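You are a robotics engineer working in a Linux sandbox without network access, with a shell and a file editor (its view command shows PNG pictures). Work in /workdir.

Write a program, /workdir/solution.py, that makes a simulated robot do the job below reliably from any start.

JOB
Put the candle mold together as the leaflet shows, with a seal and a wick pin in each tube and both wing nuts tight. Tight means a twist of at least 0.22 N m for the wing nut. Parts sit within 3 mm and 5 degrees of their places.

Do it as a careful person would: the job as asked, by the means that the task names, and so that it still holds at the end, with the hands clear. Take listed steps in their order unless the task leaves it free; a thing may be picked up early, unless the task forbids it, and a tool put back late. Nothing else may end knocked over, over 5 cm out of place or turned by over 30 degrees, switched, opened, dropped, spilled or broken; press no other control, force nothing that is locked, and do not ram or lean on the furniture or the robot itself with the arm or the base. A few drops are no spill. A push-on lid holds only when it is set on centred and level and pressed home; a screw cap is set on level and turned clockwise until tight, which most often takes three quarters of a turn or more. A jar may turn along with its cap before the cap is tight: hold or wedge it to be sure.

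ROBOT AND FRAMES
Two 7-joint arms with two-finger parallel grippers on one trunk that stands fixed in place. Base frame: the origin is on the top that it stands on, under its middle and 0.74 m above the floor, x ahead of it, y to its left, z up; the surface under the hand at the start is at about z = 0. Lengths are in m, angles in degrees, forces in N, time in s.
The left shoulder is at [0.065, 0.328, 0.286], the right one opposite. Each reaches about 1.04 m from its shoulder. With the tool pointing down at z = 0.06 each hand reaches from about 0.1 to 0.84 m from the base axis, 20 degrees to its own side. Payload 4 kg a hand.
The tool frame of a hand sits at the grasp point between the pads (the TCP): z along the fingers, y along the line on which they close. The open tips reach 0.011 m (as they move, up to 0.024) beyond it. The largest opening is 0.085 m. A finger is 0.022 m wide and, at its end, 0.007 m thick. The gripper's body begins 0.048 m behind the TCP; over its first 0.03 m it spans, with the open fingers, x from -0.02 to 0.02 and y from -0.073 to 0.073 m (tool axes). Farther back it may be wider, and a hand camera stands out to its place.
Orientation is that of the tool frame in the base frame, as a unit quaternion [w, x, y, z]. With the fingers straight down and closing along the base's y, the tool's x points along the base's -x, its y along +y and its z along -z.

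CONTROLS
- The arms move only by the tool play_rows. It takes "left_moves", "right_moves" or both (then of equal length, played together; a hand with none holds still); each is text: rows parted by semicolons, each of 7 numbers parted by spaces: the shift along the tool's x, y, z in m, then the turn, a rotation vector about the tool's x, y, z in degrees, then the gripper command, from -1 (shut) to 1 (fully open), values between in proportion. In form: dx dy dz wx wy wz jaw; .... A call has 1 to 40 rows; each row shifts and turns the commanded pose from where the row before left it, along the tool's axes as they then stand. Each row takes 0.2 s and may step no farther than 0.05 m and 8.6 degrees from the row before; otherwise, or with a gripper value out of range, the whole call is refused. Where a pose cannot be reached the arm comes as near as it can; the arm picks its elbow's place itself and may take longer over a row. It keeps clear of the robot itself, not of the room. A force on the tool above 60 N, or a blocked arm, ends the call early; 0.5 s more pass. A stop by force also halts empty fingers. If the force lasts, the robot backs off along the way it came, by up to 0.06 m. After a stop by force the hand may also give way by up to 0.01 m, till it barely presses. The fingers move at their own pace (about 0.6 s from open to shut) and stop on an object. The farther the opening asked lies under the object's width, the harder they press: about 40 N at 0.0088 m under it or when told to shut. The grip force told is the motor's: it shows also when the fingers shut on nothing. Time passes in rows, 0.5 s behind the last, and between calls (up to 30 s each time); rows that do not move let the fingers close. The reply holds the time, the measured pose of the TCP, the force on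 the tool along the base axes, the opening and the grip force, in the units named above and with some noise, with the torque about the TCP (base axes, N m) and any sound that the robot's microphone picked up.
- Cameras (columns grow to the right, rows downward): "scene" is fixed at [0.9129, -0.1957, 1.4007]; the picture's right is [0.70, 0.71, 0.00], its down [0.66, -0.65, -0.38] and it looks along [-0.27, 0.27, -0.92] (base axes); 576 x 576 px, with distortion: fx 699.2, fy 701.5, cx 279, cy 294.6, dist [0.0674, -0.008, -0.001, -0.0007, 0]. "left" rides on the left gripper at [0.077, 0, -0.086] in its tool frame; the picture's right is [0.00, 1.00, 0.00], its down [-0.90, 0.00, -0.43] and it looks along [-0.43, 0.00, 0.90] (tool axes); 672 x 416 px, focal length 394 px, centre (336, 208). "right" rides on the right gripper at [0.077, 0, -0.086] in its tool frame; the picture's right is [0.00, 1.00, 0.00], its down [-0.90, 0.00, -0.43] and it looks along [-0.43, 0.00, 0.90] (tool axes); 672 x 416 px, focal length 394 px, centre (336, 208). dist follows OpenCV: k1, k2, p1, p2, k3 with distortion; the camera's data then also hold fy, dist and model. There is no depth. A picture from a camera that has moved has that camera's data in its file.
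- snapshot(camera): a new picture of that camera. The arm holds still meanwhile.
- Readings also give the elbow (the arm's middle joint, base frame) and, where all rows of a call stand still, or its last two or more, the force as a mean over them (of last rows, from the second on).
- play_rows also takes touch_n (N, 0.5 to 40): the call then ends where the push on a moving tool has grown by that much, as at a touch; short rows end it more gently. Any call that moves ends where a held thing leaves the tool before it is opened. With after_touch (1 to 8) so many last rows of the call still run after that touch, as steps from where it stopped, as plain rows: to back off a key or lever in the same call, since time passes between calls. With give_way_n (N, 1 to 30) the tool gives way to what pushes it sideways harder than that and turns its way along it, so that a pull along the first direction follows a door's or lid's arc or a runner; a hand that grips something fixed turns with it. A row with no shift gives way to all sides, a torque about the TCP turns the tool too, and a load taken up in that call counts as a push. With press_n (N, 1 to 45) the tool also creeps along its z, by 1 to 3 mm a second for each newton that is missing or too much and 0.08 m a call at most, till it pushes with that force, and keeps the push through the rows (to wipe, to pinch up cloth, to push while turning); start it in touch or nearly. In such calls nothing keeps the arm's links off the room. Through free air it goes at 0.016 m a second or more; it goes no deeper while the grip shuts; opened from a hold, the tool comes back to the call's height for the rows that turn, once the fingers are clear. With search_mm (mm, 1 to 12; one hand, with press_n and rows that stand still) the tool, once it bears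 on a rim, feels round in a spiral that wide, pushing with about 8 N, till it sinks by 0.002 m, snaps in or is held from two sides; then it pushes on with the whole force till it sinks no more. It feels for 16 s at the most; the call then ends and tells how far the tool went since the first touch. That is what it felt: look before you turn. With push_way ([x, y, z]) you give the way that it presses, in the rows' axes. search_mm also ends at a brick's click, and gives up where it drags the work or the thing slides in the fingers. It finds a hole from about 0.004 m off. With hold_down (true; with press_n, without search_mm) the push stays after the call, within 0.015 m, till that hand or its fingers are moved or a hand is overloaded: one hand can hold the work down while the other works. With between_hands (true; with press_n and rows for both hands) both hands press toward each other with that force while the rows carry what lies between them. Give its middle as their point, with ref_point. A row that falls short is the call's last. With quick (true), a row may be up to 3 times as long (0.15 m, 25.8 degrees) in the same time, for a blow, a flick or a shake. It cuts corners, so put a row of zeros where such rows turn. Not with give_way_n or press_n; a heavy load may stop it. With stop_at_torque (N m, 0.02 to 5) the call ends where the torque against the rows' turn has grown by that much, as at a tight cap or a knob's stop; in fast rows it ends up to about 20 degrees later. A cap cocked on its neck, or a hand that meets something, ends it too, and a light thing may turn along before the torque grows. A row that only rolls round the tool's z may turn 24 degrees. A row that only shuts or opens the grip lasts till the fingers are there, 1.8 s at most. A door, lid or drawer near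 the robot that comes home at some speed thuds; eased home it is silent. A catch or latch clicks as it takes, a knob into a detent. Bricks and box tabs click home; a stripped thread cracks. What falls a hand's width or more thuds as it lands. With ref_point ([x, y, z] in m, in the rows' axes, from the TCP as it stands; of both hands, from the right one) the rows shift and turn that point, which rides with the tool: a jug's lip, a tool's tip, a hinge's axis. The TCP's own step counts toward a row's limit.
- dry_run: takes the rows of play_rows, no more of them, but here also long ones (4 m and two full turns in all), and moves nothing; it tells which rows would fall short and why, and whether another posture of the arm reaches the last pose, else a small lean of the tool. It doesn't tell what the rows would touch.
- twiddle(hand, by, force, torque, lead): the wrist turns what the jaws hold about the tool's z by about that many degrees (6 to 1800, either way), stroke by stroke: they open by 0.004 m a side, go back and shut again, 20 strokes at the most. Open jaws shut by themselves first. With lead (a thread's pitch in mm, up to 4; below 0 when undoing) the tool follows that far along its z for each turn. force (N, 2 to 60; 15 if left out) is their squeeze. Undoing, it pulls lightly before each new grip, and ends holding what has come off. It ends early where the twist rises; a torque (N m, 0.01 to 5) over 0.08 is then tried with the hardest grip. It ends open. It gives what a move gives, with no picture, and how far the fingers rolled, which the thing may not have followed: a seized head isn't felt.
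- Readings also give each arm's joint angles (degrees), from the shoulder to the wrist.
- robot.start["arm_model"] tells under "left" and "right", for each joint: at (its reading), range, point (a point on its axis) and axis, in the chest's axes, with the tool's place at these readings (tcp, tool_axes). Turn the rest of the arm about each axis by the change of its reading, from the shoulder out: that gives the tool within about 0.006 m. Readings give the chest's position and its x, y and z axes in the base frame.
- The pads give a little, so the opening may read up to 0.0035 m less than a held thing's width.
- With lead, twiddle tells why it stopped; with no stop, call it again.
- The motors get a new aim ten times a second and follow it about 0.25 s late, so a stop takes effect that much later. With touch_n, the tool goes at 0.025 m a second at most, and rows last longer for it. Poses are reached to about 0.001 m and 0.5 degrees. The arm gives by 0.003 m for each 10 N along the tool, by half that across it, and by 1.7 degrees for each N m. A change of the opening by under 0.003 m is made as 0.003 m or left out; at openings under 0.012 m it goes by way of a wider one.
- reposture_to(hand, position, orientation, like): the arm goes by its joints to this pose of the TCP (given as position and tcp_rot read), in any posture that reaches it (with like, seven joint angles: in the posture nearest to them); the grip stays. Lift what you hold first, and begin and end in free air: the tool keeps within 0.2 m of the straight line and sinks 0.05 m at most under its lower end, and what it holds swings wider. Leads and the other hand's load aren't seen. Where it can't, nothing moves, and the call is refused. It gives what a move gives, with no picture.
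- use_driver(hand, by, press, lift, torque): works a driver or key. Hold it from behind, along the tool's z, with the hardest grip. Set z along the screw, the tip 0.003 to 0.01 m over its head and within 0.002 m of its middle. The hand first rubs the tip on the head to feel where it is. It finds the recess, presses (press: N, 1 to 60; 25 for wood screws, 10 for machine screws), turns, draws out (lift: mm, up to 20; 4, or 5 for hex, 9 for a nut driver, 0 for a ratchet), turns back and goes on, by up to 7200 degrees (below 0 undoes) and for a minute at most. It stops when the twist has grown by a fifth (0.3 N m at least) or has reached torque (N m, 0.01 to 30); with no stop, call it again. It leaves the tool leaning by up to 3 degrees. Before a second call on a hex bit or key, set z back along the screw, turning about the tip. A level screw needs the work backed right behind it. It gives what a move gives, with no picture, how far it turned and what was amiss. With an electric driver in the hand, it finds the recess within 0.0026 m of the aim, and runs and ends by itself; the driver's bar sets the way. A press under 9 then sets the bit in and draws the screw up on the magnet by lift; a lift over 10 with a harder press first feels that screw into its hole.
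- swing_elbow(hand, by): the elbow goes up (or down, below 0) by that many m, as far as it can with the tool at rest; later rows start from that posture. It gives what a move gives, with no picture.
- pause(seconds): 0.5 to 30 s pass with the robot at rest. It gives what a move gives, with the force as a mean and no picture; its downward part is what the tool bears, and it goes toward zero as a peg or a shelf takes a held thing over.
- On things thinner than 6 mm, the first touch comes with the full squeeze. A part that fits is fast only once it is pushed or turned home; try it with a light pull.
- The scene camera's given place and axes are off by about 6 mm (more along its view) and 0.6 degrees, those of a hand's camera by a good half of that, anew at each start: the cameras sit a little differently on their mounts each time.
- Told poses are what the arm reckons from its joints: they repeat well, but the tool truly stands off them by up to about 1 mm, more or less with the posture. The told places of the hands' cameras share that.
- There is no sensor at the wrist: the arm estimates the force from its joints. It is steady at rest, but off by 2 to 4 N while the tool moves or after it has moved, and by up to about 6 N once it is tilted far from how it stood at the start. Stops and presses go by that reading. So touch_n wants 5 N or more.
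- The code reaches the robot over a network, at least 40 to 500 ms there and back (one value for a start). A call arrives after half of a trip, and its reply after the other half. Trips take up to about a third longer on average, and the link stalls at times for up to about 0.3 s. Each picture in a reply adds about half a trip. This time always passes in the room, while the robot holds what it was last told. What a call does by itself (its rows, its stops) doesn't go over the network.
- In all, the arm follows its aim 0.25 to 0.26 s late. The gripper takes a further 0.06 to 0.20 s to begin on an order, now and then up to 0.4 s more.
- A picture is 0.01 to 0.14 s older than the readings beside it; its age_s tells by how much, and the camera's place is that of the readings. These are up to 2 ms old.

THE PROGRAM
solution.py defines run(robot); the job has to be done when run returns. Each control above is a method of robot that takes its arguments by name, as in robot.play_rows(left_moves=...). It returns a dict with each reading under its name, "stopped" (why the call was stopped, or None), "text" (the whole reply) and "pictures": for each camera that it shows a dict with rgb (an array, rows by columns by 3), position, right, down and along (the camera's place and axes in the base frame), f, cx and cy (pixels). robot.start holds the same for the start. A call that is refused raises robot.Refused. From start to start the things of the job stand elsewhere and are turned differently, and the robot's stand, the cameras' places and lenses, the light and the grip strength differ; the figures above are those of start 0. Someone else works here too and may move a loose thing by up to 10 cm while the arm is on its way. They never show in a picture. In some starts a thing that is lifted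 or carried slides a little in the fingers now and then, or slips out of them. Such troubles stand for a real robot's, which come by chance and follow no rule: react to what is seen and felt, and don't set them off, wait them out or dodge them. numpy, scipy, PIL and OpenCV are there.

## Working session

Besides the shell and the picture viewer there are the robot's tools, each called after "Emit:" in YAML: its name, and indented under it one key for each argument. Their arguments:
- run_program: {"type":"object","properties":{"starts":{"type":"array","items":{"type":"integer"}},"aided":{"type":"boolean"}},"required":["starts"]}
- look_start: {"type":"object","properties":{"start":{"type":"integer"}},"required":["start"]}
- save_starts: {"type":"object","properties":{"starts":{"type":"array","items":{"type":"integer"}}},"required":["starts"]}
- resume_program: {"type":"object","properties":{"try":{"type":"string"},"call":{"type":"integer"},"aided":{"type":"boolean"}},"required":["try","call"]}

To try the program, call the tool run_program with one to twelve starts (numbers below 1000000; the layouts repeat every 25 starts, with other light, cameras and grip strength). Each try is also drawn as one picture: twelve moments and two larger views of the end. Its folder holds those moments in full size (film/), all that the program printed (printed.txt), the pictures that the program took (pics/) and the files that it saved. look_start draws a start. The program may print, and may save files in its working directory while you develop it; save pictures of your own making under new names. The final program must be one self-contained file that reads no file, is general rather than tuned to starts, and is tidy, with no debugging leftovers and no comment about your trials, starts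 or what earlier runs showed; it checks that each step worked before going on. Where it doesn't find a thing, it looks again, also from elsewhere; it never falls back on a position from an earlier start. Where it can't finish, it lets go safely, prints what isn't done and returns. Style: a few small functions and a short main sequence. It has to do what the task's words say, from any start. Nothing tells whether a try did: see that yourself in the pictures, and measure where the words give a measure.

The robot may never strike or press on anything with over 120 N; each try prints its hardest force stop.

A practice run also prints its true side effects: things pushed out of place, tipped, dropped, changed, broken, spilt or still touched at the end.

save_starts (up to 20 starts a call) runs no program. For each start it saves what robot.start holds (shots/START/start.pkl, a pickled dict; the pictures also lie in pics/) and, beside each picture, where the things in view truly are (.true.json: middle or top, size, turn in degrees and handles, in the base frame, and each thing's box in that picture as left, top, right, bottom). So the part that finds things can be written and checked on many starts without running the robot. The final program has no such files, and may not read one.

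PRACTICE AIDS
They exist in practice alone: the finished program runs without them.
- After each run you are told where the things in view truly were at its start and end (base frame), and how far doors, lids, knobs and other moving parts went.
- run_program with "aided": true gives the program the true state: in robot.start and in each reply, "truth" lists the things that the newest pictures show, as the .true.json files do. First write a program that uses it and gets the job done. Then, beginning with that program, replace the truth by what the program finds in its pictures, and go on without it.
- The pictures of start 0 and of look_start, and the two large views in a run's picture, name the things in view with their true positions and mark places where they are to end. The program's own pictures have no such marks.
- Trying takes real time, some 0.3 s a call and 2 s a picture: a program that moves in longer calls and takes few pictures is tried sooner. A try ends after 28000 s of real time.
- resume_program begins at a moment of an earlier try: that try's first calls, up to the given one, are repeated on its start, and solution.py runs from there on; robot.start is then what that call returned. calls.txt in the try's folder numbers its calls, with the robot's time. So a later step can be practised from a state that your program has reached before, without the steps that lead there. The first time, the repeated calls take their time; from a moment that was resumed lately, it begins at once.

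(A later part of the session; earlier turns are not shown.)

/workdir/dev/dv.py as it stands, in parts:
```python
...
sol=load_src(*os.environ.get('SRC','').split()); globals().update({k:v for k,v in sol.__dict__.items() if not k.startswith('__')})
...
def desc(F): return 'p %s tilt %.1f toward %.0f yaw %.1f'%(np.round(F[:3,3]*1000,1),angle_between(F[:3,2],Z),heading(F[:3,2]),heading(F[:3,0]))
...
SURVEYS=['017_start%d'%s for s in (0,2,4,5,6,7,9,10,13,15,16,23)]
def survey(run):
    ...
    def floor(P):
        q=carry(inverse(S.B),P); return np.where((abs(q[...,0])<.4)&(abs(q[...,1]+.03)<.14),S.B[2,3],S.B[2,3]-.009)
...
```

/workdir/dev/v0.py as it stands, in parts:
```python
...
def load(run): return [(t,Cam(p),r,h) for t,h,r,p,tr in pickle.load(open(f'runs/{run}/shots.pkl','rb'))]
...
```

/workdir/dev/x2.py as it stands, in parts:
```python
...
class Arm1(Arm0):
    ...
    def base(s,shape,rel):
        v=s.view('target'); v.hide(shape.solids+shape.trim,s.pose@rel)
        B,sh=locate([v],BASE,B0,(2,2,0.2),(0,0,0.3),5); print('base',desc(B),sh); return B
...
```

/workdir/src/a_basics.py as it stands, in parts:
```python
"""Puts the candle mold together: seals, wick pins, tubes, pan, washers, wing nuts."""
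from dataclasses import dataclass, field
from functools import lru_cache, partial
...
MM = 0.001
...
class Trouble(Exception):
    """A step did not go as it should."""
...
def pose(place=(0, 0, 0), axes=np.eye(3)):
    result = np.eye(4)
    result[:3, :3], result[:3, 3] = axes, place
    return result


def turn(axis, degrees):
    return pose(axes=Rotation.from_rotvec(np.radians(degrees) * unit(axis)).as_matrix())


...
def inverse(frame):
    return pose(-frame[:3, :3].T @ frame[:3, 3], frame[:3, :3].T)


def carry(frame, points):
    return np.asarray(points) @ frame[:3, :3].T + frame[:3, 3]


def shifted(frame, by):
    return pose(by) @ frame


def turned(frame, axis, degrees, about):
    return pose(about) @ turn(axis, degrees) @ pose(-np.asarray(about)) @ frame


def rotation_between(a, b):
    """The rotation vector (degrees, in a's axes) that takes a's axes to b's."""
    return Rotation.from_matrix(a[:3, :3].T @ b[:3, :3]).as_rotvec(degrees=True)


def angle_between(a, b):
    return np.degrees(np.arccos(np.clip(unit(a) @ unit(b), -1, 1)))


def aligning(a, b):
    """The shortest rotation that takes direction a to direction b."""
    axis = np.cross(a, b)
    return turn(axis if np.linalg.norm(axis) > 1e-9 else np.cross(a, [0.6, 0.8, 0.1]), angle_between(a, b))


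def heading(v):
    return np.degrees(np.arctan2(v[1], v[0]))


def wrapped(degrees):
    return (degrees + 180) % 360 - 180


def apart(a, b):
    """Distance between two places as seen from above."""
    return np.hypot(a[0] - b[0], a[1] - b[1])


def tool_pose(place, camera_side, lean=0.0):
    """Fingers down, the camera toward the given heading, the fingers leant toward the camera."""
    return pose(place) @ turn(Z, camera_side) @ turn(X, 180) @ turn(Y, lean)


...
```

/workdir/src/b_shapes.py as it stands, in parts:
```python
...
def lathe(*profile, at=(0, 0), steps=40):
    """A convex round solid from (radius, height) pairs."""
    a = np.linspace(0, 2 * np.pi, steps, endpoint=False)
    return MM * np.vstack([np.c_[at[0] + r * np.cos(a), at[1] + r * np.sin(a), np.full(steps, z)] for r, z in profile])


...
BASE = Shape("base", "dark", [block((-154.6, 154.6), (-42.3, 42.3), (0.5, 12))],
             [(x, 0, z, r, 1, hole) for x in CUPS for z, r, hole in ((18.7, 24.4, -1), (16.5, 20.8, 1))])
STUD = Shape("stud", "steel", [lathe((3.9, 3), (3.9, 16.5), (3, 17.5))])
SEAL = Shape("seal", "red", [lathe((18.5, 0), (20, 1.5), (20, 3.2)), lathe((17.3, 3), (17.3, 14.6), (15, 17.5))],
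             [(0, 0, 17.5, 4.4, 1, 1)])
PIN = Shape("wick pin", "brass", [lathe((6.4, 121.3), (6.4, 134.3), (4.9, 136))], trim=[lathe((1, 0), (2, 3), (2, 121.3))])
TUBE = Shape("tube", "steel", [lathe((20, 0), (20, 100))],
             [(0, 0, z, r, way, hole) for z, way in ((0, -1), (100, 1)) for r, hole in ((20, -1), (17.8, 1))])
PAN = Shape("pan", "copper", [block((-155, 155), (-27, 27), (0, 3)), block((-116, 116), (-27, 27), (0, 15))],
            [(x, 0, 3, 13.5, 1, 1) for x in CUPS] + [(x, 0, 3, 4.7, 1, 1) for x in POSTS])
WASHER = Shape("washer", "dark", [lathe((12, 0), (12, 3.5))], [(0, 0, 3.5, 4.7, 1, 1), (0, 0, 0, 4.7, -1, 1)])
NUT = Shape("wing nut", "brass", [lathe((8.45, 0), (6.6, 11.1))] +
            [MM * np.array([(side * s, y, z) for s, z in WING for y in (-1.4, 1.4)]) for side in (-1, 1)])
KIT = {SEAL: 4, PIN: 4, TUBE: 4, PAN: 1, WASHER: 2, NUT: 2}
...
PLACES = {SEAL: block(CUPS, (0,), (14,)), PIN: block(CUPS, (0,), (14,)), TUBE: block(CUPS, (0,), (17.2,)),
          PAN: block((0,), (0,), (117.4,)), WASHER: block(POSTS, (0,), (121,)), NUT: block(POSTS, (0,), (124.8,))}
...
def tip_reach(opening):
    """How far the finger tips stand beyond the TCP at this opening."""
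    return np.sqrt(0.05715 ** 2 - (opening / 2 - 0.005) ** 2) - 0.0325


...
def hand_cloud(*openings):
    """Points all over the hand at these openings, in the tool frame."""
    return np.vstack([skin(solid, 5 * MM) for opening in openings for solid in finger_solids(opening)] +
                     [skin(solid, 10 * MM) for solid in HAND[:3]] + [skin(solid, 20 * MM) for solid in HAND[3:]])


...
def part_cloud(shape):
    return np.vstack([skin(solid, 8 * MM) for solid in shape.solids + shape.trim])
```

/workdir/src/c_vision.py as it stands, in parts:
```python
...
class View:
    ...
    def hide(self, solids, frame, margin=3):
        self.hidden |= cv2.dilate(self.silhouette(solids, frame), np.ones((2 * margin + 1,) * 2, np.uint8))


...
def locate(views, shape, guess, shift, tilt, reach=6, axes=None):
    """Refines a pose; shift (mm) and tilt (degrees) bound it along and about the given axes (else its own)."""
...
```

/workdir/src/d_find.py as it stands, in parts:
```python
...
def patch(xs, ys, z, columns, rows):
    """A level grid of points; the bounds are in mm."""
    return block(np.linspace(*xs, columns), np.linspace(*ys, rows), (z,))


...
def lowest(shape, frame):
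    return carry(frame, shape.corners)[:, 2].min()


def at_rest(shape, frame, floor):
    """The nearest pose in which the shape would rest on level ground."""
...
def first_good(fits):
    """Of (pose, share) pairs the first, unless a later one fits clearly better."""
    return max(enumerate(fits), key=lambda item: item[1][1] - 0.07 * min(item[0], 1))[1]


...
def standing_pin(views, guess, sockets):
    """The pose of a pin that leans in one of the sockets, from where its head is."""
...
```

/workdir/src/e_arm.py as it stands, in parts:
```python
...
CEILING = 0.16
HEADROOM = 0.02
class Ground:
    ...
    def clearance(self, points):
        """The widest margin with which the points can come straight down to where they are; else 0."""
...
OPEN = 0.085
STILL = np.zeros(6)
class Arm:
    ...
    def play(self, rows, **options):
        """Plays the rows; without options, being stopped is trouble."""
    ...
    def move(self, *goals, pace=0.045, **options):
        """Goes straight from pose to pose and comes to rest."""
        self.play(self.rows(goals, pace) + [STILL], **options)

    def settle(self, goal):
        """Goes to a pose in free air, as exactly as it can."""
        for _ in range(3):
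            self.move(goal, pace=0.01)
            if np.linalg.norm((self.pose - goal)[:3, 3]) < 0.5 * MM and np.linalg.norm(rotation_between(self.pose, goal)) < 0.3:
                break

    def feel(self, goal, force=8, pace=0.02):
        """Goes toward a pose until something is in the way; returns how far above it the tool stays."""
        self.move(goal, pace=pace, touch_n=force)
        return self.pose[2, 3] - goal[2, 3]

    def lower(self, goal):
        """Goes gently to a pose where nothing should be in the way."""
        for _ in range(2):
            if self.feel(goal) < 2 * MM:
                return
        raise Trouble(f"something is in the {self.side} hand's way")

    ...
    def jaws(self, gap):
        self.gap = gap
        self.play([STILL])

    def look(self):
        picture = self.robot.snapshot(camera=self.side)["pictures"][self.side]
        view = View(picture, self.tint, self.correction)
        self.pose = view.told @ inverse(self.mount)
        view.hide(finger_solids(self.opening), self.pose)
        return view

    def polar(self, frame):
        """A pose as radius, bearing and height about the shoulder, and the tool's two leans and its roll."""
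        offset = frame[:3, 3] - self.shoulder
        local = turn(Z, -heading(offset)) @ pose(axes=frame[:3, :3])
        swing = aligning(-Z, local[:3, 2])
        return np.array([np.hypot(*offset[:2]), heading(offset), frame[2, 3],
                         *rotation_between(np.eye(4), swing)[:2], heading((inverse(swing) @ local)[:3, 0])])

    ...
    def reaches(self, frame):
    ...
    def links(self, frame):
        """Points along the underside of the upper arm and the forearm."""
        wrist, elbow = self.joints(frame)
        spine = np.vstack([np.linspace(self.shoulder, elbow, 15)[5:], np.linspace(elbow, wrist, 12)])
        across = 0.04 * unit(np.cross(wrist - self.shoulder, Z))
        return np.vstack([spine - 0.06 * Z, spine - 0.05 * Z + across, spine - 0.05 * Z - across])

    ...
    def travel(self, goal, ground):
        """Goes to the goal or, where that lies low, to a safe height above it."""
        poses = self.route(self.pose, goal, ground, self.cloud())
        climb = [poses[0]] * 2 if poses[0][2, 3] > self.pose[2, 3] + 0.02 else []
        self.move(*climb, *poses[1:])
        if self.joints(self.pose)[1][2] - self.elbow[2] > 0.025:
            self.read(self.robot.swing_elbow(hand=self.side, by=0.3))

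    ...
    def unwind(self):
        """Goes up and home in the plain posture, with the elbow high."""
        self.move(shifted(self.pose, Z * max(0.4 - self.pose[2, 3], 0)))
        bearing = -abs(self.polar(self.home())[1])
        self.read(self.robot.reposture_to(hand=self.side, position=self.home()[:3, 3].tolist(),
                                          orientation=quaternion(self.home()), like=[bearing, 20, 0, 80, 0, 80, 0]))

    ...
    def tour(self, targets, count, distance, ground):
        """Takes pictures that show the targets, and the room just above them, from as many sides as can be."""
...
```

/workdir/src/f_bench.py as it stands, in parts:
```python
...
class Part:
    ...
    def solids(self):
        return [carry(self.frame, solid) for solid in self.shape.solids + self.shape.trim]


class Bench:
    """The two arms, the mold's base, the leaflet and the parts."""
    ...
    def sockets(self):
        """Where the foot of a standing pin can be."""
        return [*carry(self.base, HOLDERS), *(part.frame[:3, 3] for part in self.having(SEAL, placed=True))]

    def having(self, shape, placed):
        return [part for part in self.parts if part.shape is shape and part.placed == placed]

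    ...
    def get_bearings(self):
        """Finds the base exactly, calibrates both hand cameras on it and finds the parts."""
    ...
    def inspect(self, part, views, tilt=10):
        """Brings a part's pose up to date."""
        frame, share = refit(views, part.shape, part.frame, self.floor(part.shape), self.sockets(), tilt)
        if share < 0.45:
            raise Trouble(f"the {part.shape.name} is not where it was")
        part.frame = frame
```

```bash
cd /workdir; cat > src/g_plan.py <<'E'


# ---------------------------------------------------------------- choosing how to take a part

@dataclass(frozen=True)
class Hold:
    """The finger tips cross a part's axis at a height and close on a width, to a squeeze (all in mm)."""
    height: float
    width: float
    squeeze: float = 0.0
    spin: float = 0.0
    lean: float = 180.0

    def grips(self):
        """Lists (cost, pose of the tool in the part's frame), the plainest first."""
        found = []
        for lean, slide, lift in product(np.arange(-165, 166, 7.5), (9, 4.5, 0, -4.5), (0, 2.2)):
            if abs(lean) <= self.lean and (lean or not slide):
                tool = tool_pose(Z * (self.height + lift) * MM, self.spin, lean)
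                cost = abs(lean) / 15 + abs(slide - min(abs(lean) / 5, 9)) / 9 + lift / 1.5
                found.append((cost, tool @ pose([np.sign(lean) * slide * MM, 0, -tip_reach(self.width * MM)])))
        return sorted(found, key=lambda item: item[0])


HOLDS = {SEAL: Hold(7, 34.6, 31), PIN: Hold(120.5, 12.8), TUBE: Hold(75, 40), PAN: Hold(2, 54, lean=30),
         WASHER: Hold(-1.5, 24, lean=45), NUT: Hold(12, 36, spin=90)}
WINGS_FLAT = Hold(12.2, 2.8, lean=0)
FINGER_TIPS = Hold(17.5, 0, lean=30)
SET_DOWN_TILTS = {SEAL: (0, 15, 100), PIN: (88,), TUBE: (0, 90), PAN: (0,), WASHER: (0,), NUT: (0, 10, 20, 98)}


@dataclass
class Stance:
    """A part's pose, the opening with which the fingers come or go there, and how easy that is."""
    ease: float
    frame: np.ndarray
    gap: float


@dataclass
class Plan:
    ease: float
    arm: Arm
    part: Part
    hold: Hold
    grip: np.ndarray
    start: Stance
    end: Stance


def alike(shape, frame):
    """The poses in which the shape looks just as it does in this one."""
    frames = [frame @ turn(Z, spin) for spin in range(0, 360, 180 if shape in (PAN, NUT) else 15)]
    return frames + [frame @ pose(2 * shape.middle) @ turn(X, 180) for frame in frames if shape in (TUBE, WASHER)]


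def stances(arm, frames, hold, grip, ground, play):
    """Yields a stance for each of the frames at which the hand has room, when raised by play."""
    for frame in frames:
        tool = shifted(frame @ grip, Z * play)
        if tool[2, 2] > -0.48 or not arm.reaches(tool):
            continue
        for extra, cost in ((16, 0), (8, 1.5)):
            gap = (hold.width + extra) * MM
            points = carry(tool, hand_cloud(hold.width * MM, gap))
            room = ground.clearance(np.vstack([points, arm.links(tool)]))
            if room and arm.reaches(shifted(tool, Z * max(CEILING + HEADROOM - frame[2, 3], 0.03))):
                awkward = angle_between(tool[:3, 2], -Z) / 60 + abs(arm.polar(tool)[5]) / 200
                yield Stance(np.log2(min(room / MM, 14)) - cost - awkward, frame, gap)
                break


def easiest(options):
    return max(options, key=lambda option: option.ease, default=None)


def best_plan(bench, part, hold, ends, arms=None):
    """The easiest way to take a part and to let it go at one of ends(arm, grip, ground); None if there is none."""
    ground, best = bench.ground(without=part), None
    for (cost, grip), (rank, arm) in product(hold.grips(), enumerate(arms or bench.arms)):
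        cost += 2 * rank
        if best and best.ease > 7 - cost:
            continue
        start = easiest(stances(arm, alike(part.shape, part.frame), hold, grip, ground, -0.4 * MM))
        if start and not (best and best.ease > start.ease + 3.5 - cost):
            end = easiest(ends(arm, grip, ground)) if ends else start
            if end and not (best and best.ease > start.ease + end.ease - cost):
                best = Plan(start.ease + end.ease - cost, arm, part, hold, grip, start, end)
    return best


def plan_seating(bench, part, place):
    """A plan that takes the part straight to its place."""
    hold = WINGS_FLAT if part.shape is NUT else HOLDS[part.shape]
    frames = [frame for frame in alike(part.shape, bench.base @ pose(place)) if frame[2, 2] > 0]
    return best_plan(bench, part, hold, lambda arm, grip, ground: stances(arm, frames, hold, grip, ground, 2.5 * MM))


def free_spots(bench, part):
    """Roomy spots on the board, the nearest to the mold first."""
    ground, spots = bench.ground(without=part), carry(bench.base, patch((-350, 350), (-135, 75), 0, 29, 8))
    around = np.vstack([lathe((r, z), steps=16) for r, z in ((0, 1), (13, 1), (26, 1), (40, 35), (50, 35))])
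    rooms = [ground.clearance(spot + around) for spot in spots]
    order = sorted(range(len(spots)), key=lambda k: apart(spots[k], bench.base[:3, 3]) - 10 * rooms[k])
    return [spots[k] for k in order if rooms[k] and apart(spots[k], part.middle) > 0.03][:40]


def plan_setting_down(bench, part):
    """A plan that sets the part down on a free spot, upright or else nearer to that than now."""
    shape, hold, spots = part.shape, HOLDS[part.shape], free_spots(bench, part)

    def ends(arm, grip, ground):
        lean = rotation_between(tool_pose((0, 0, 0), hold.spin), grip)[1]
        for tilt in SET_DOWN_TILTS[shape]:
            rest = tool_pose((0, 0, 0), 0, lean - np.sign(lean) * tilt) @ inverse(grip)
            rest = shifted(rest, -np.append(carry(rest, shape.middle)[:2], lowest(shape, rest)))
            if (rest @ grip)[2, 2] > -0.48 or carry(rest @ grip, hand_cloud(hold.width * MM))[:, 2].min() < -2.5 * MM:
                continue
            for rank, spot in enumerate(spots):
                frames = [pose(spot) @ turn(Z, degrees) @ rest for degrees in range(0, 360, 30)]
                frames = [frame for frame in frames if ground.clearance(carry(frame, part_cloud(shape)) + MM * Z) > 0.01]
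                stance = easiest(stances(arm, frames, hold, grip, ground, 2.5 * MM))
                if stance:
                    yield Stance(stance.ease - tilt / 15 - rank / 40, stance.frame, stance.gap)
                    if stance.ease > 1.5:
                        break

    return best_plan(bench, part, hold, ends)
E
cat > src/h_steps.py <<'E'


# ---------------------------------------------------------------- handling a part

@dataclass(frozen=True)
class Way:
    """How a part goes in (mm over its place): where to look, where it meets its guide, where it counts as in."""
    look: float
    guide: float
    home: float


WAYS = {SEAL: Way(28, 5, 3.8), PIN: Way(32, 17.5, 4), TUBE: Way(36, 14.5, 4), PAN: Way(39, 16, 4),
        WASHER: Way(34, 12.5, 7), NUT: Way(28, 8.5, 11)}
PROBES = MM * np.array([(0, 0, 0), (0, 0, 0), (2, 0, 0), (-2, 0, 0), (0, 2, 0), (0, -2, 0), (4, 0, 0), (-4, 0, 0)])


def grasp(bench, plan):
    """Comes down to the part, looks once more from close by and shuts the fingers on it."""
    arm, part = plan.arm, plan.part
    bench.use(arm)
    part.frame, arm.gap = plan.start.frame, plan.start.gap
    arm.travel(shifted(part.frame @ plan.grip, 0.035 * Z), bench.ground())
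    arm.lower(shifted(part.frame @ plan.grip, 0.035 * Z))
    if not part.placed or part.shape is PIN:
        bench.inspect(part, [arm.look()], tilt=3)
    tool = part.frame @ plan.grip
    arm.move(shifted(tool, 0.03 * Z))
    arm.lower(tool)
    arm.jaws(plan.hold.squeeze * MM)
    if not -4.5 < arm.opening / MM - plan.hold.width < 3 or arm.opening < 2 * MM:
        raise Trouble(f"the fingers did not get hold of the {part.shape.name}")
    arm.load, arm.grip = part, inverse(arm.pose) @ part.frame


def check_load(arm):
    """Measures how the part sits in the fingers; returns the picture, with the part hidden."""
    view, shape = arm.look(), arm.load.shape
    guess = arm.pose @ arm.grip
    frame, share = first_good([locate([view], shape, guess, (1.5, 0.7, 1.5), (0.3, 0.3, 0.3), 6, arm.pose),
                               locate([view], shape, guess, (4, 0.7, 5), (0.3, 6, 0.3), 16, arm.pose)])
    if share < 0.35:
        raise Trouble(f"the {shape.name} is not in the fingers as it was")
    arm.grip = inverse(arm.pose) @ frame
    view.hide(shape.solids + shape.trim, frame)
    return view


def bring(bench, arm, frame):
    """Lifts the part and carries it to a safe height over this pose."""
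    arm.lift(0.04)
    arm.travel(frame @ inverse(arm.grip), bench.ground())
    check_load(arm)


def let_go(bench, arm, gap):
    """Opens the fingers and draws them up, clear of the part."""
    part = arm.load
    part.frame, arm.load = arm.pose @ arm.grip, None
    arm.jaws(gap)
    arm.lift(0.04)


def set_down(bench, arm, frame, gap):
    """Sets the held part down in about this pose."""
    tool = frame @ inverse(arm.grip)
    arm.lower(shifted(tool, 0.012 * Z))
    arm.feel(shifted(tool, -0.5 * MM * Z), force=6, pace=0.002)
    let_go(bench, arm, gap)


def offset_of_mold(bench, view, shape, goal):
    """How far the place for a part lies from where it was thought, by a landmark in the picture."""
    if shape is PAN:
        return np.zeros(3)
    if shape is PIN:
        mark, frame = SEAL, pose(goal[:3, 3])
    elif shape in (WASHER, NUT):
        mark, frame = STUD, pose([*goal[:2, 3], bench.base[2, 3] + 0.116])
    else:
        mark, frame = BASE, bench.base
    found, share = locate([view], mark, frame, (1.5, 1.5, 0), 0, 5)
    return (found - frame)[:3, 3] * (share > 0.4)


def insert(bench, arm, goal):
    """Lowers the held part into its place; where it catches, it looks again and tries a little aside."""
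    shape, way = arm.load.shape, WAYS[arm.load.shape]
    for probe in PROBES:
        arm.lower(shifted(goal @ inverse(arm.grip), way.look * MM * Z))
        offset = offset_of_mold(bench, check_load(arm), shape, goal)
        tool = shifted(goal @ inverse(arm.grip), offset + arm.pose[:3, :3] @ probe)
        arm.settle(shifted(tool, max(way.look - 14, way.guide + 5) * MM * Z))
        if arm.feel(shifted(tool, -2 * MM * Z), force=6, pace=0.0015) < (way.home + 2) * MM:
            return
        arm.move(shifted(tool, way.look * MM * Z), pace=0.01)
    raise Trouble(f"the {shape.name} does not go into its place")


def sits(part, goal):
    return apart(part.frame[:3, 3], goal[:3, 3]) < 3 * MM and abs(part.frame[2, 3] - goal[2, 3]) < WAYS[part.shape].home * MM


def check_place(bench, arm, part, goal):
    """Makes sure by a picture that the part stands in its place."""
    views = [arm.look()]
    for _ in range(2):
        if part.shape is PIN:
            part.frame, share = standing_pin(views, goal, [goal[:3, 3]])
        else:
            part.frame, share = locate(views, part.shape, goal, (2, 2, 1), 0.5, 6)
        if share > 0.45 and sits(part, goal):
            part.placed = True
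            return
        views = bench.tour(arm, carry(goal, Z * part.shape.height), 2, 0.24)
    raise Trouble(f"the {part.shape.name} is not in its place")


def press_home(bench, arm, seal, goal):
    """Pushes a seal into its cup with the shut finger tips."""
    seal.frame = pose(goal[:3, 3], goal[:3, :3])
    plan = best_plan(bench, seal, FINGER_TIPS, None, [arm])
    tool = plan.start.frame @ plan.grip
    arm.gap = 0.0
    if np.linalg.norm(rotation_between(arm.pose, tool)) > 1:
        arm.travel(tool, bench.ground())
    arm.lower(shifted(tool, 0.02 * Z))
    arm.move(shifted(tool, 0.008 * Z))
    for force in (25, 40):
        height = arm.feel(shifted(tool, -0.02 * Z), force=force, pace=0.0015) - 0.02
        arm.move(shifted(tool, 0.008 * Z))
        if height < 1.2 * MM:
            arm.gap = 0.05
            arm.lift(0.04)
            return
    raise Trouble("the seal does not go home")


# ---------------------------------------------------------------- the wing nuts

PITCH = 1.25 * MM
TIGHT = 0.4


def rolls(degrees, step, sink=0.0):
    count = int(np.ceil(abs(degrees) / step))
    return [np.array([0, 0, sink, 0, 0, degrees]) / count] * count


def start_thread(arm):
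    """Turns the nut onto its stud under a light push, and tries by a light pull whether the thread took."""
    start = arm.pose
    arm.play(rolls(270, 15) + [STILL], press_n=4)
    turned_on = pose([*start[:2, 3], arm.pose[2, 3]], arm.pose[:3, :3])
    rise = arm.feel(shifted(turned_on, 0.012 * Z), force=7, pace=0.001) + 0.012
    if not arm.stopped or rise > 4 * MM:
        raise Trouble("the wing nut did not take the thread")
    arm.move(turned_on)


def tighten(arm):
    """Screws the held nut down, half a turn at a time, until it twice resists with a firm twist."""
    centre = arm.pose[:2, 3]
    for _ in range(24):
        if arm.polar(arm.pose)[5] < -45:
            arm.jaws(0.043)
            arm.play(rolls(-180, 23) + [STILL])
            arm.move(pose([*centre, arm.pose[2, 3]], (aligning(arm.pose[:3, 2], -Z) @ arm.pose)[:3, :3]))
            arm.jaws(0.0)
        if not 2 * MM < arm.opening < 7 * MM:
            raise Trouble("the fingers lost the wing nut")
        stroke = min(arm.polar(arm.pose)[5] + 115, 180)
        arm.play(rolls(stroke, 8, PITCH * stroke / 360) + [STILL], stop_at_torque=TIGHT)
        if arm.stopped:
            arm.play(rolls(30, 3) + [STILL], stop_at_torque=TIGHT)
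            if arm.stopped and "torque" in arm.stopped:
                return
    raise Trouble("the wing nut does not get tight")


# ---------------------------------------------------------------- the job

def choose(bench, parts, place):
    plan = easiest(filter(None, (plan_seating(bench, part, place) for part in parts)))
    if plan:
        return plan, True
    plan = easiest(filter(None, (plan_setting_down(bench, part) for part in parts)))
    if plan:
        return plan, False
    raise Trouble("no loose part of this kind is in sight and within reach")


def seat(bench, plan):
    """Takes the held part to its place and makes it fast there."""
    arm, part, goal = plan.arm, plan.part, plan.end.frame
    if part.shape is PIN:
        goal = pose(min(bench.sockets(), key=lambda socket: apart(socket, goal[:3, 3])), goal[:3, :3])
    if part.shape is NUT:
        goal = turned(goal, Z, 140 - arm.polar(goal @ plan.grip)[5], goal[:3, 3])
    bring(bench, arm, goal)
    insert(bench, arm, goal)
    if part.shape is NUT:
        start_thread(arm)
        tighten(arm)
        goal = pose(goal[:3, 3], (arm.pose @ plan.grip.T)[:3, :3])
    let_go(bench, arm, plan.end.gap)
    if part.shape is SEAL:
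        press_home(bench, arm, part, goal)
    check_place(bench, arm, part, goal)


def back_off(bench, plan):
    """Frees the hands after trouble: what is still held goes back where it came from."""
    for arm in bench.arms:
        if arm.load and abs(arm.opening / MM - plan.hold.width) < 4 and arm.opening > 2 * MM:
            with suppress(Trouble):
                arm.lift(0.04)
                arm.travel(plan.start.frame @ inverse(arm.grip), bench.ground())
                set_down(bench, arm, plan.start.frame, plan.start.gap)
        arm.load = None
        arm.jaws(max(arm.gap, min(arm.opening + 0.01, OPEN)))
        arm.lift(0.03)


def install(bench, shape, place):
    """Brings one part of this shape to a place in the mold, looking anew whenever something goes wrong."""
    for _ in range(8):
        plan = None
        try:
            plan, _ = choose(bench, bench.having(shape, placed=False), place)
            part = plan.part
            bench.inspect(part, bench.tour(plan.arm, carry(part.frame, shape.solids[0].mean(axis=0)), 2, 0.24))
            plan, direct = choose(bench, [part], place)
            grasp(bench, plan)
            if direct:
                return seat(bench, plan)
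            bring(bench, plan.arm, plan.end.frame)
            set_down(bench, plan.arm, plan.end.frame, plan.end.gap)
            part.frame = at_rest(shape, part.frame, bench.floor(shape))
        except (Trouble, bench.robot.Refused) as trouble:
            print(f"{shape.name}: {trouble}; looking again")
            back_off(bench, plan)
            bench.survey()
    raise Trouble(f"a {shape.name} could not be put in place")


def run(robot):
    bench = Bench(robot)
    try:
        for arm in bench.arms:
            arm.unwind()
        bench.get_bearings()
        for shape, places in PLACES.items():
            for place in places:
                install(bench, shape, place)
        print("The mold is together and both wing nuts are tight.")
    except (Trouble, robot.Refused) as trouble:
        missing = [f"{len(places) - len(bench.having(shape, placed=True))} x {shape.name}" for shape, places in PLACES.items()
                   if len(bench.having(shape, placed=True)) < len(places)]
        print(f"Stopped: {trouble}. Not in place: {', '.join(missing)}.")
    if bench.base is not None:
        bench.use(None)
E
sed -i 's/^from dataclasses import/from contextlib import suppress\nfrom dataclasses import/' src/a_basics.py
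sed -i 's/goal = pose(goal\[:3, 3\], (arm.pose @ plan.grip.T)\[:3, :3\])/goal = pose(goal[:3, 3], (arm.pose @ inverse(plan.grip))[:3, :3])/' src/h_steps.py
cat > tmp/p.py <<'E'
import sys,time; sys.path.insert(0,'dev')
from dv import *
import types
from multiprocessing import Pool
def world(run):
    st,B,L,parts=pickle.load(open('tmp/world_%s.pkl'%run,'rb'))
    from PIL import Image
    b=sol.Bench(types.SimpleNamespace(start=st)); b.base=B; b.leaflet=L
    b.arms.sort(key=lambda arm: apart(arm.shoulder,b.base[:3,3]))
    b.parts=[sol.Part({s.name:s for s in KIT}[n],f) for n,f in parts]; return b
def show(p):
    T=p.start.frame@p.grip; U=p.end.frame@p.grip
    return '%s e%.1f (%.1f/%.0f %.1f/%.0f) a%.0f lean %.0f>%.0f'%(p.arm.side[0],p.ease,p.start.ease,p.start.gap/MM-p.hold.width,p.end.ease,p.end.gap/MM-p.hold.width,angle_between(p.grip[:3,2],-Z),angle_between(T[:3,2],-Z),angle_between(U[:3,2],-Z))
def one(run):
    b=world(run); out=run; t=time.time()
    for shape,places in PLACES.items():
        out+='\n  %-8s'%shape.name
        for place in places:
            for k in range(3):
                try: p,direct=sol.choose(b,b.having(shape,False),place)
                except Trouble as e: out+=' | NONE(%d)'%len(b.having(shape,False)); break
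                out+=' | '+('' if direct else 'DOWN ')+(show(p) if p.ease<5 else p.arm.side[0])
                p.part.frame=p.end.frame if direct else at_rest(shape,p.end.frame,b.floor(shape)); p.part.placed=direct
                if direct: break
    return out+'\n %.0fs'%(time.time()-t)
if __name__=='__main__':
  with Pool(2) as p:
    for t in p.map(one,sys.argv[1:] or SURVEYS): print(t)
E
time python tmp/p.py
```

```text
017_start0
  seal     | l | l | l | l
  wick pin | l | l | l | l
  tube     | l | l | l | NONE(0)
  pan      | l
  washer   | l e3.6 (2.0/16 1.6/16) a0 lean 0>0 | l e1.6 (1.7/16 1.5/16) a15 lean 15>15
  wing nut | DOWN l e0.0 (2.0/16 2.6/16) a45 lean 53>45 | l | DOWN l e-8.2 (2.2/16 -2.9/16) a105 lean 8>7 | DOWN l e-6.3 (3.6/16 -2.9/16) a105 lean 7>7 | DOWN l e-6.3 (3.6/16 -2.9/16) a105 lean 7>7
 10s
017_start2
  seal     | l | l | l | l
  wick pin | l | l | l | NONE(0)
  tube     | l | l | l | l
  pan      | l
  washer   | l e3.6 (2.0/16 1.6/16) a0 lean 0>0 | l e1.1 (1.6/16 1.4/16) a22 lean 22>23
  wing nut | DOWN l e-7.1 (3.4/16 -3.0/16) a112 lean 12>14 | DOWN l e-6.2 (3.7/16 -2.9/16) a105 lean 7>7 | DOWN l e-6.2 (3.6/16 -2.9/16) a105 lean 7>7 | DOWN l e-6.2 (3.7/16 -2.9/16) a105 lean 7>7 | DOWN l e-6.2 (3.6/16 -2.9/16) a105 lean 7>7 | DOWN l e-6.2 (3.7/16 -2.9/16) a105 lean 7>7
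 14s
017_start4
  seal     | l | l | l | l e3.7 (3.3/16 3.0/16) a38 lean 25>37
  wick pin | l | l | l | l
  tube     | l | l | l | l e0.7 (0.9/16 2.1/16) a30 lean 60>30
  pan      | l
  washer   | l e3.6 (2.0/16 1.6/16) a0 lean 0>0 | l e1.1 (1.6/16 1.4/16) a22 lean 22>22
  wing nut | DOWN l e-11.1 (2.6/16 -3.7/16) a128 lean 13>29 | DOWN l e-7.3 (3.1/16 -3.0/16) a112 lean 14>14 | DOWN l e-6.2 (3.7/16 -2.9/16) a105 lean 7>7 | DOWN l e-6.2 (3.7/16 -2.8/16) a105 lean 7>7 | DOWN l e-6.2 (3.7/16 -2.9/16) a105 lean 7>7 | DOWN l e-6.2 (3.7/16 -2.8/16) a105 lean 7>7
 18s
017_start5
  seal     | l | l | l | l e0.6 (2.1/16 2.6/16) a60 lean 42>60
  wick pin | l | l | l | l
  tube     | l | l | l e4.3 (3.4/16 2.4/16) a22 lean 22>22 | l e1.4 (2.7/16 2.1/16) a38 lean 54>38
  pan      | l
  washer   | l e3.5 (2.0/16 1.6/16) a0 lean 0>0 | l e2.8 (1.9/16 1.6/16) a7 lean 7>7
  wing nut | DOWN l e-6.6 (3.2/16 -2.8/16) a105 lean 10>7 | DOWN l e-6.2 (3.7/16 -2.9/16) a105 lean 7>7 | DOWN l e-6.2 (3.7/16 -2.8/16) a105 lean 7>7 | DOWN l e-6.2 (3.7/16 -2.9/16) a105 lean 7>7 | DOWN l e-6.2 (3.7/16 -2.8/16) a105 lean 7>7 | DOWN l e-6.2 (3.7/16 -2.9/16) a105 lean 7>7
 27s
017_start6
  seal     | l | l | l | l
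  wick pin | l | l | l | l
  tube     | l | l | l | l e1.7 (2.7/16 2.2/16) a30 lean 56>30
  pan      | l
  washer   | l e3.6 (2.0/16 1.7/16) a0 lean 0>0 | l e1.6 (1.7/16 1.6/16) a15 lean 15>15
  wing nut | DOWN l e-6.5 (3.5/16 -3.0/16) a105 lean 9>7 | DOWN l e-1.1 (3.3/16 1.1/16) a75 lean 23>55 | l | NONE(1)
 12s
017_start7
  seal     | l | l | l | l
  wick pin | l | l | l | l
  tube     | l | l | l e5.0 (3.6/16 2.6/16) a15 lean 15>15 | l e3.6 (2.7/16 2.4/16) a22 lean 22>22
  pan      | l
  washer   | l e3.5 (2.0/16 1.6/16) a0 lean 0>0 | l e1.6 (1.7/16 1.6/16) a15 lean 15>15
  wing nut | NONE(2) | NONE(2)
 12s
017_start9
  seal     | l | l | l | r e4.5 (3.5/16 3.7/16) a7 lean 8>8
  wick pin | l | l | l | NONE(0)
  tube     | l | l | l | r
  pan      | l
  washer   | l e3.7 (2.0/16 1.7/16) a0 lean 0>0 | r e1.9 (2.0/16 1.9/16) a0 lean 0>0
  wing nut | DOWN r e-4.6 (2.6/16 1.3/16) a75 lean 44>55 | l | DOWN l e-8.3 (2.5/16 -2.7/16) a98 lean 17>0 | DOWN r e-3.1 (3.1/16 1.3/16) a75 lean 23>55 | l
 11s
017_start10
  seal     | l | l | l | l
  wick pin | l | l | l | l
  tube     | l | l | l | l e4.9 (3.5/16 2.5/16) a15 lean 15>15
  pan      | r
  washer   | l e3.6 (2.0/16 1.6/16) a0 lean 0>0 | l e3.6 (2.0/16 1.7/16) a0 lean 0>0
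  wing nut | DOWN l e-1.9 (2.8/16 1.3/16) a68 lean 46>48 | l | NONE(1)
 8s
017_start13
  seal     | l | l | l | l
  wick pin | l | l | l | l
  tube     | l | l | l | l e5.0 (3.5/16 2.6/16) a15 lean 15>15
  pan      | l
  washer   | l e3.5 (2.0/16 1.6/16) a0 lean 0>0 | l e2.8 (1.9/16 1.6/16) a7 lean 7>7
  wing nut | DOWN l e-6.1 (3.2/16 -2.8/16) a98 lean 10>0 | DOWN l e-5.0 (3.5/16 -3.0/16) a82 lean 15>15 | DOWN l e-5.0 (3.5/16 -3.0/16) a82 lean 15>15 | DOWN l e-5.0 (3.5/16 -3.0/16) a82 lean 15>15 | DOWN l e-5.0 (3.5/16 -3.0/16) a82 lean 15>15 | DOWN l e-5.0 (3.5/16 -3.0/16) a82 lean 15>15
 17s
017_start15
  seal     | l | l | l | l
  wick pin | l | l | l | l
  tube     | l | l | l | NONE(0)
  pan      | l
  washer   | l e3.6 (2.0/16 1.6/16) a0 lean 0>0 | l e3.7 (2.0/16 1.7/16) a0 lean 0>0
  wing nut | DOWN l e0.3 (2.0/16 2.7/16) a45 lean 54>45 | l | DOWN r e-2.0 (2.8/16 2.7/16) a60 lean 48>60 | l
 8s
017_start16
  seal     | l | l | l | r e3.9 (2.9/16 3.7/16) a7 lean 8>7
  wick pin | l | l | l | l
  tube     | l | l | l | r e4.8 (3.8/16 3.0/16) a0 lean 0>0
  pan      | l
  washer   | l e3.7 (2.0/16 1.7/16) a0 lean 0>0 | r e2.3 (2.4/16 1.9/16) a0 lean 0>0
  wing nut | DOWN r e-2.8 (2.2/16 2.5/16) a60 lean 40>60 | l | DOWN l e-6.4 (3.5/16 -2.9/16) a98 lean 11>0 | DOWN l e-6.3 (3.6/16 -2.9/16) a98 lean 0>0 | DOWN l e-6.3 (3.6/16 -2.9/16) a98 lean 0>0
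 14s
017_start23
  seal     | l | l | l | l e3.9 (3.5/16 3.0/16) a38 lean 14>38
  wick pin | l | l | l | l
  tube     | l | l | l | l
  pan      | r e4.5 (2.7/16 3.8/16) a0 lean 17>0
  washer   | l e3.6 (2.0/16 1.6/16) a0 lean 0>0 | l e1.1 (1.6/16 1.4/16) a22 lean 22>22
  wing nut | NONE(2) | NONE(2)
 7s
real	1m25.109s
user	2m36.962s
sys	0m1.156s
```

```bash
cd /workdir; cat > tmp/q.py <<'E'
import sys,time; sys.path.insert(0,'dev'); sys.path.insert(0,'tmp')
from p import *
for run in SURVEYS:
    b=world(run); print(run,desc(b.base))
    for p in b.having(NUT,False):
        t=''
        for a in b.arms: d=p.middle-a.shoulder; t+=' | %s r %.2f axis-radial %4.0f'%(a.side[0],np.hypot(*d[:2]),wrapped(heading(p.frame[:3,2])-heading(d)))
        print('    B',np.round(carry(inverse(b.base),p.middle)*1000),'tilt %.0f wing %.0f'%(angle_between(p.frame[:3,2],Z),90-angle_between(p.frame[:3,0],Z)),'low %.1f'%(lowest(NUT,p.frame)*1000),t)
print(b.arms[0].upper,b.arms[0].fore,b.arms[0].hand)
E
python tmp/q.py
```

```text
017_start0 p [511.  192.2   8.9] tilt 0.0 toward 0 yaw 52.2
    B [-443.  -59.   -1.] tilt 98 wing -2 low 1.3  | l r 0.57 axis-radial  151 | r r 0.26 axis-radial   53
    B [290. -21.   6.] tilt 113 wing 1 low 9.0  | l r 0.65 axis-radial  -48 | r r 0.98 axis-radial  -90
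017_start2 p [488.1  78.1   9.3] tilt 0.0 toward 0 yaw 34.4
    B [-455.  -14.   -1.] tilt 101 wing -0 low 1.6  | l r 0.52 axis-radial -136 | r r 0.15 axis-radial   74
    B [397. -36.   8.] tilt 97 wing 11 low 9.9  | l r 0.78 axis-radial  -79 | r r 0.98 axis-radial -121
017_start4 p [486.1  81.5   8.5] tilt 0.0 toward 0 yaw 36.0
    B [354. -46.   6.] tilt 114 wing -1 low 8.3  | l r 0.74 axis-radial   27 | r r 0.94 axis-radial  -18
    B [-406.  -42.   -0.] tilt 88 wing -21 low -0.7  | l r 0.54 axis-radial -178 | r r 0.19 axis-radial   57
017_start5 p [471.3 123.1   8.7] tilt 0.0 toward 0 yaw 45.9
    B [-324.   75.    7.] tilt 115 wing 1 low 9.2  | l r 0.41 axis-radial  -93 | r r 0.30 axis-radial  132
    B [ 245. -217.   -2.] tilt 98 wing 0 low 0.0  | l r 0.76 axis-radial   71 | r r 0.88 axis-radial   24
017_start6 p [466.4 114.1   9. ] tilt 0.0 toward 0 yaw 38.8
    B [355. 104.   6.] tilt 114 wing 0 low 9.0  | l r 0.62 axis-radial  -40 | r r 0.97 axis-radial  -83
    B [-422.   18.   -1.] tilt 101 wing 1 low 1.3  | l r 0.47 axis-radial -149 | r r 0.20 axis-radial   58
017_start7 p [431.4  68.7   9. ] tilt 0.0 toward 0 yaw 33.9
    B [-425.   51.   -1.] tilt 94 wing 3 low 0.4  | l r 0.46 axis-radial   41 | r r 0.20 axis-radial -143
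    B [ 343. -215.   -1.] tilt 100 wing 1 low 1.2  | l r 0.81 axis-radial   96 | r r 0.88 axis-radial   50
017_start9 p [438.9  75.    9.9] tilt 0.0 toward 0 yaw 81.4
    B [-345.   40.    7.] tilt 119 wing -3 low 9.6  | l r 0.66 axis-radial  169 | r r 0.30 axis-radial   91
    B [211.   0.   7.] tilt 114 wing -2 low 10.4  | l r 0.41 axis-radial   52 | r r 0.74 axis-radial  -10
017_start10 p [448.   89.3   9. ] tilt 0.0 toward 0 yaw 53.1
    B [ 372. -152.    6.] tilt 114 wing -0 low 9.0  | l r 0.73 axis-radial  139 | r r 0.96 axis-radial   96
    B [-425.   37.   -2.] tilt 98 wing -0 low 0.0  | l r 0.57 axis-radial   34 | r r 0.14 axis-radial  -90
017_start13 p [470.9 163.9   9.1] tilt 0.0 toward 0 yaw 52.1
    B [-327. -149.    7.] tilt 98 wing -10 low 9.2  | l r 0.61 axis-radial  -93 | r r 0.36 axis-radial -174
    B [257. -88.   7.] tilt 113 wing 0 low 9.5  | l r 0.64 axis-radial  -38 | r r 0.91 axis-radial  -84
017_start15 p [405.8  97.5   8.8] tilt 0.0 toward 0 yaw 43.6
    B [ 439. -104.   -1.] tilt 99 wing 2 low 0.8  | l r 0.74 axis-radial -166 | r r 0.98 axis-radial  152
    B [-292. -133.    7.] tilt 108 wing 1 low 9.7  | l r 0.58 axis-radial   64 | r r 0.26 axis-radial  -32
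017_start16 p [447.7  67.8   9.2] tilt 0.0 toward 0 yaw 75.9
    B [365.  87.   6.] tilt 97 wing 11 low 8.3  | l r 0.41 axis-radial  162 | r r 0.87 axis-radial  115
    B [-448.  -17.   -1.] tilt 100 wing 1 low 1.3  | l r 0.76 axis-radial   88 | r r 0.30 axis-radial   29
017_start23 p [494.5 104.2   8.4] tilt 0.0 toward 0 yaw 38.4
    B [-409. -123.   -1.] tilt 93 wing -18 low -0.5  | l r 0.61 axis-radial -152 | r r 0.21 axis-radial  113
    B [ 406. -167.   -2.] tilt 97 wing 11 low -0.3  | l r 0.86 axis-radial -168 | r r 1.02 axis-radial  152
0.4208235497212579 0.31437868884515696 0.3095000807754337
```

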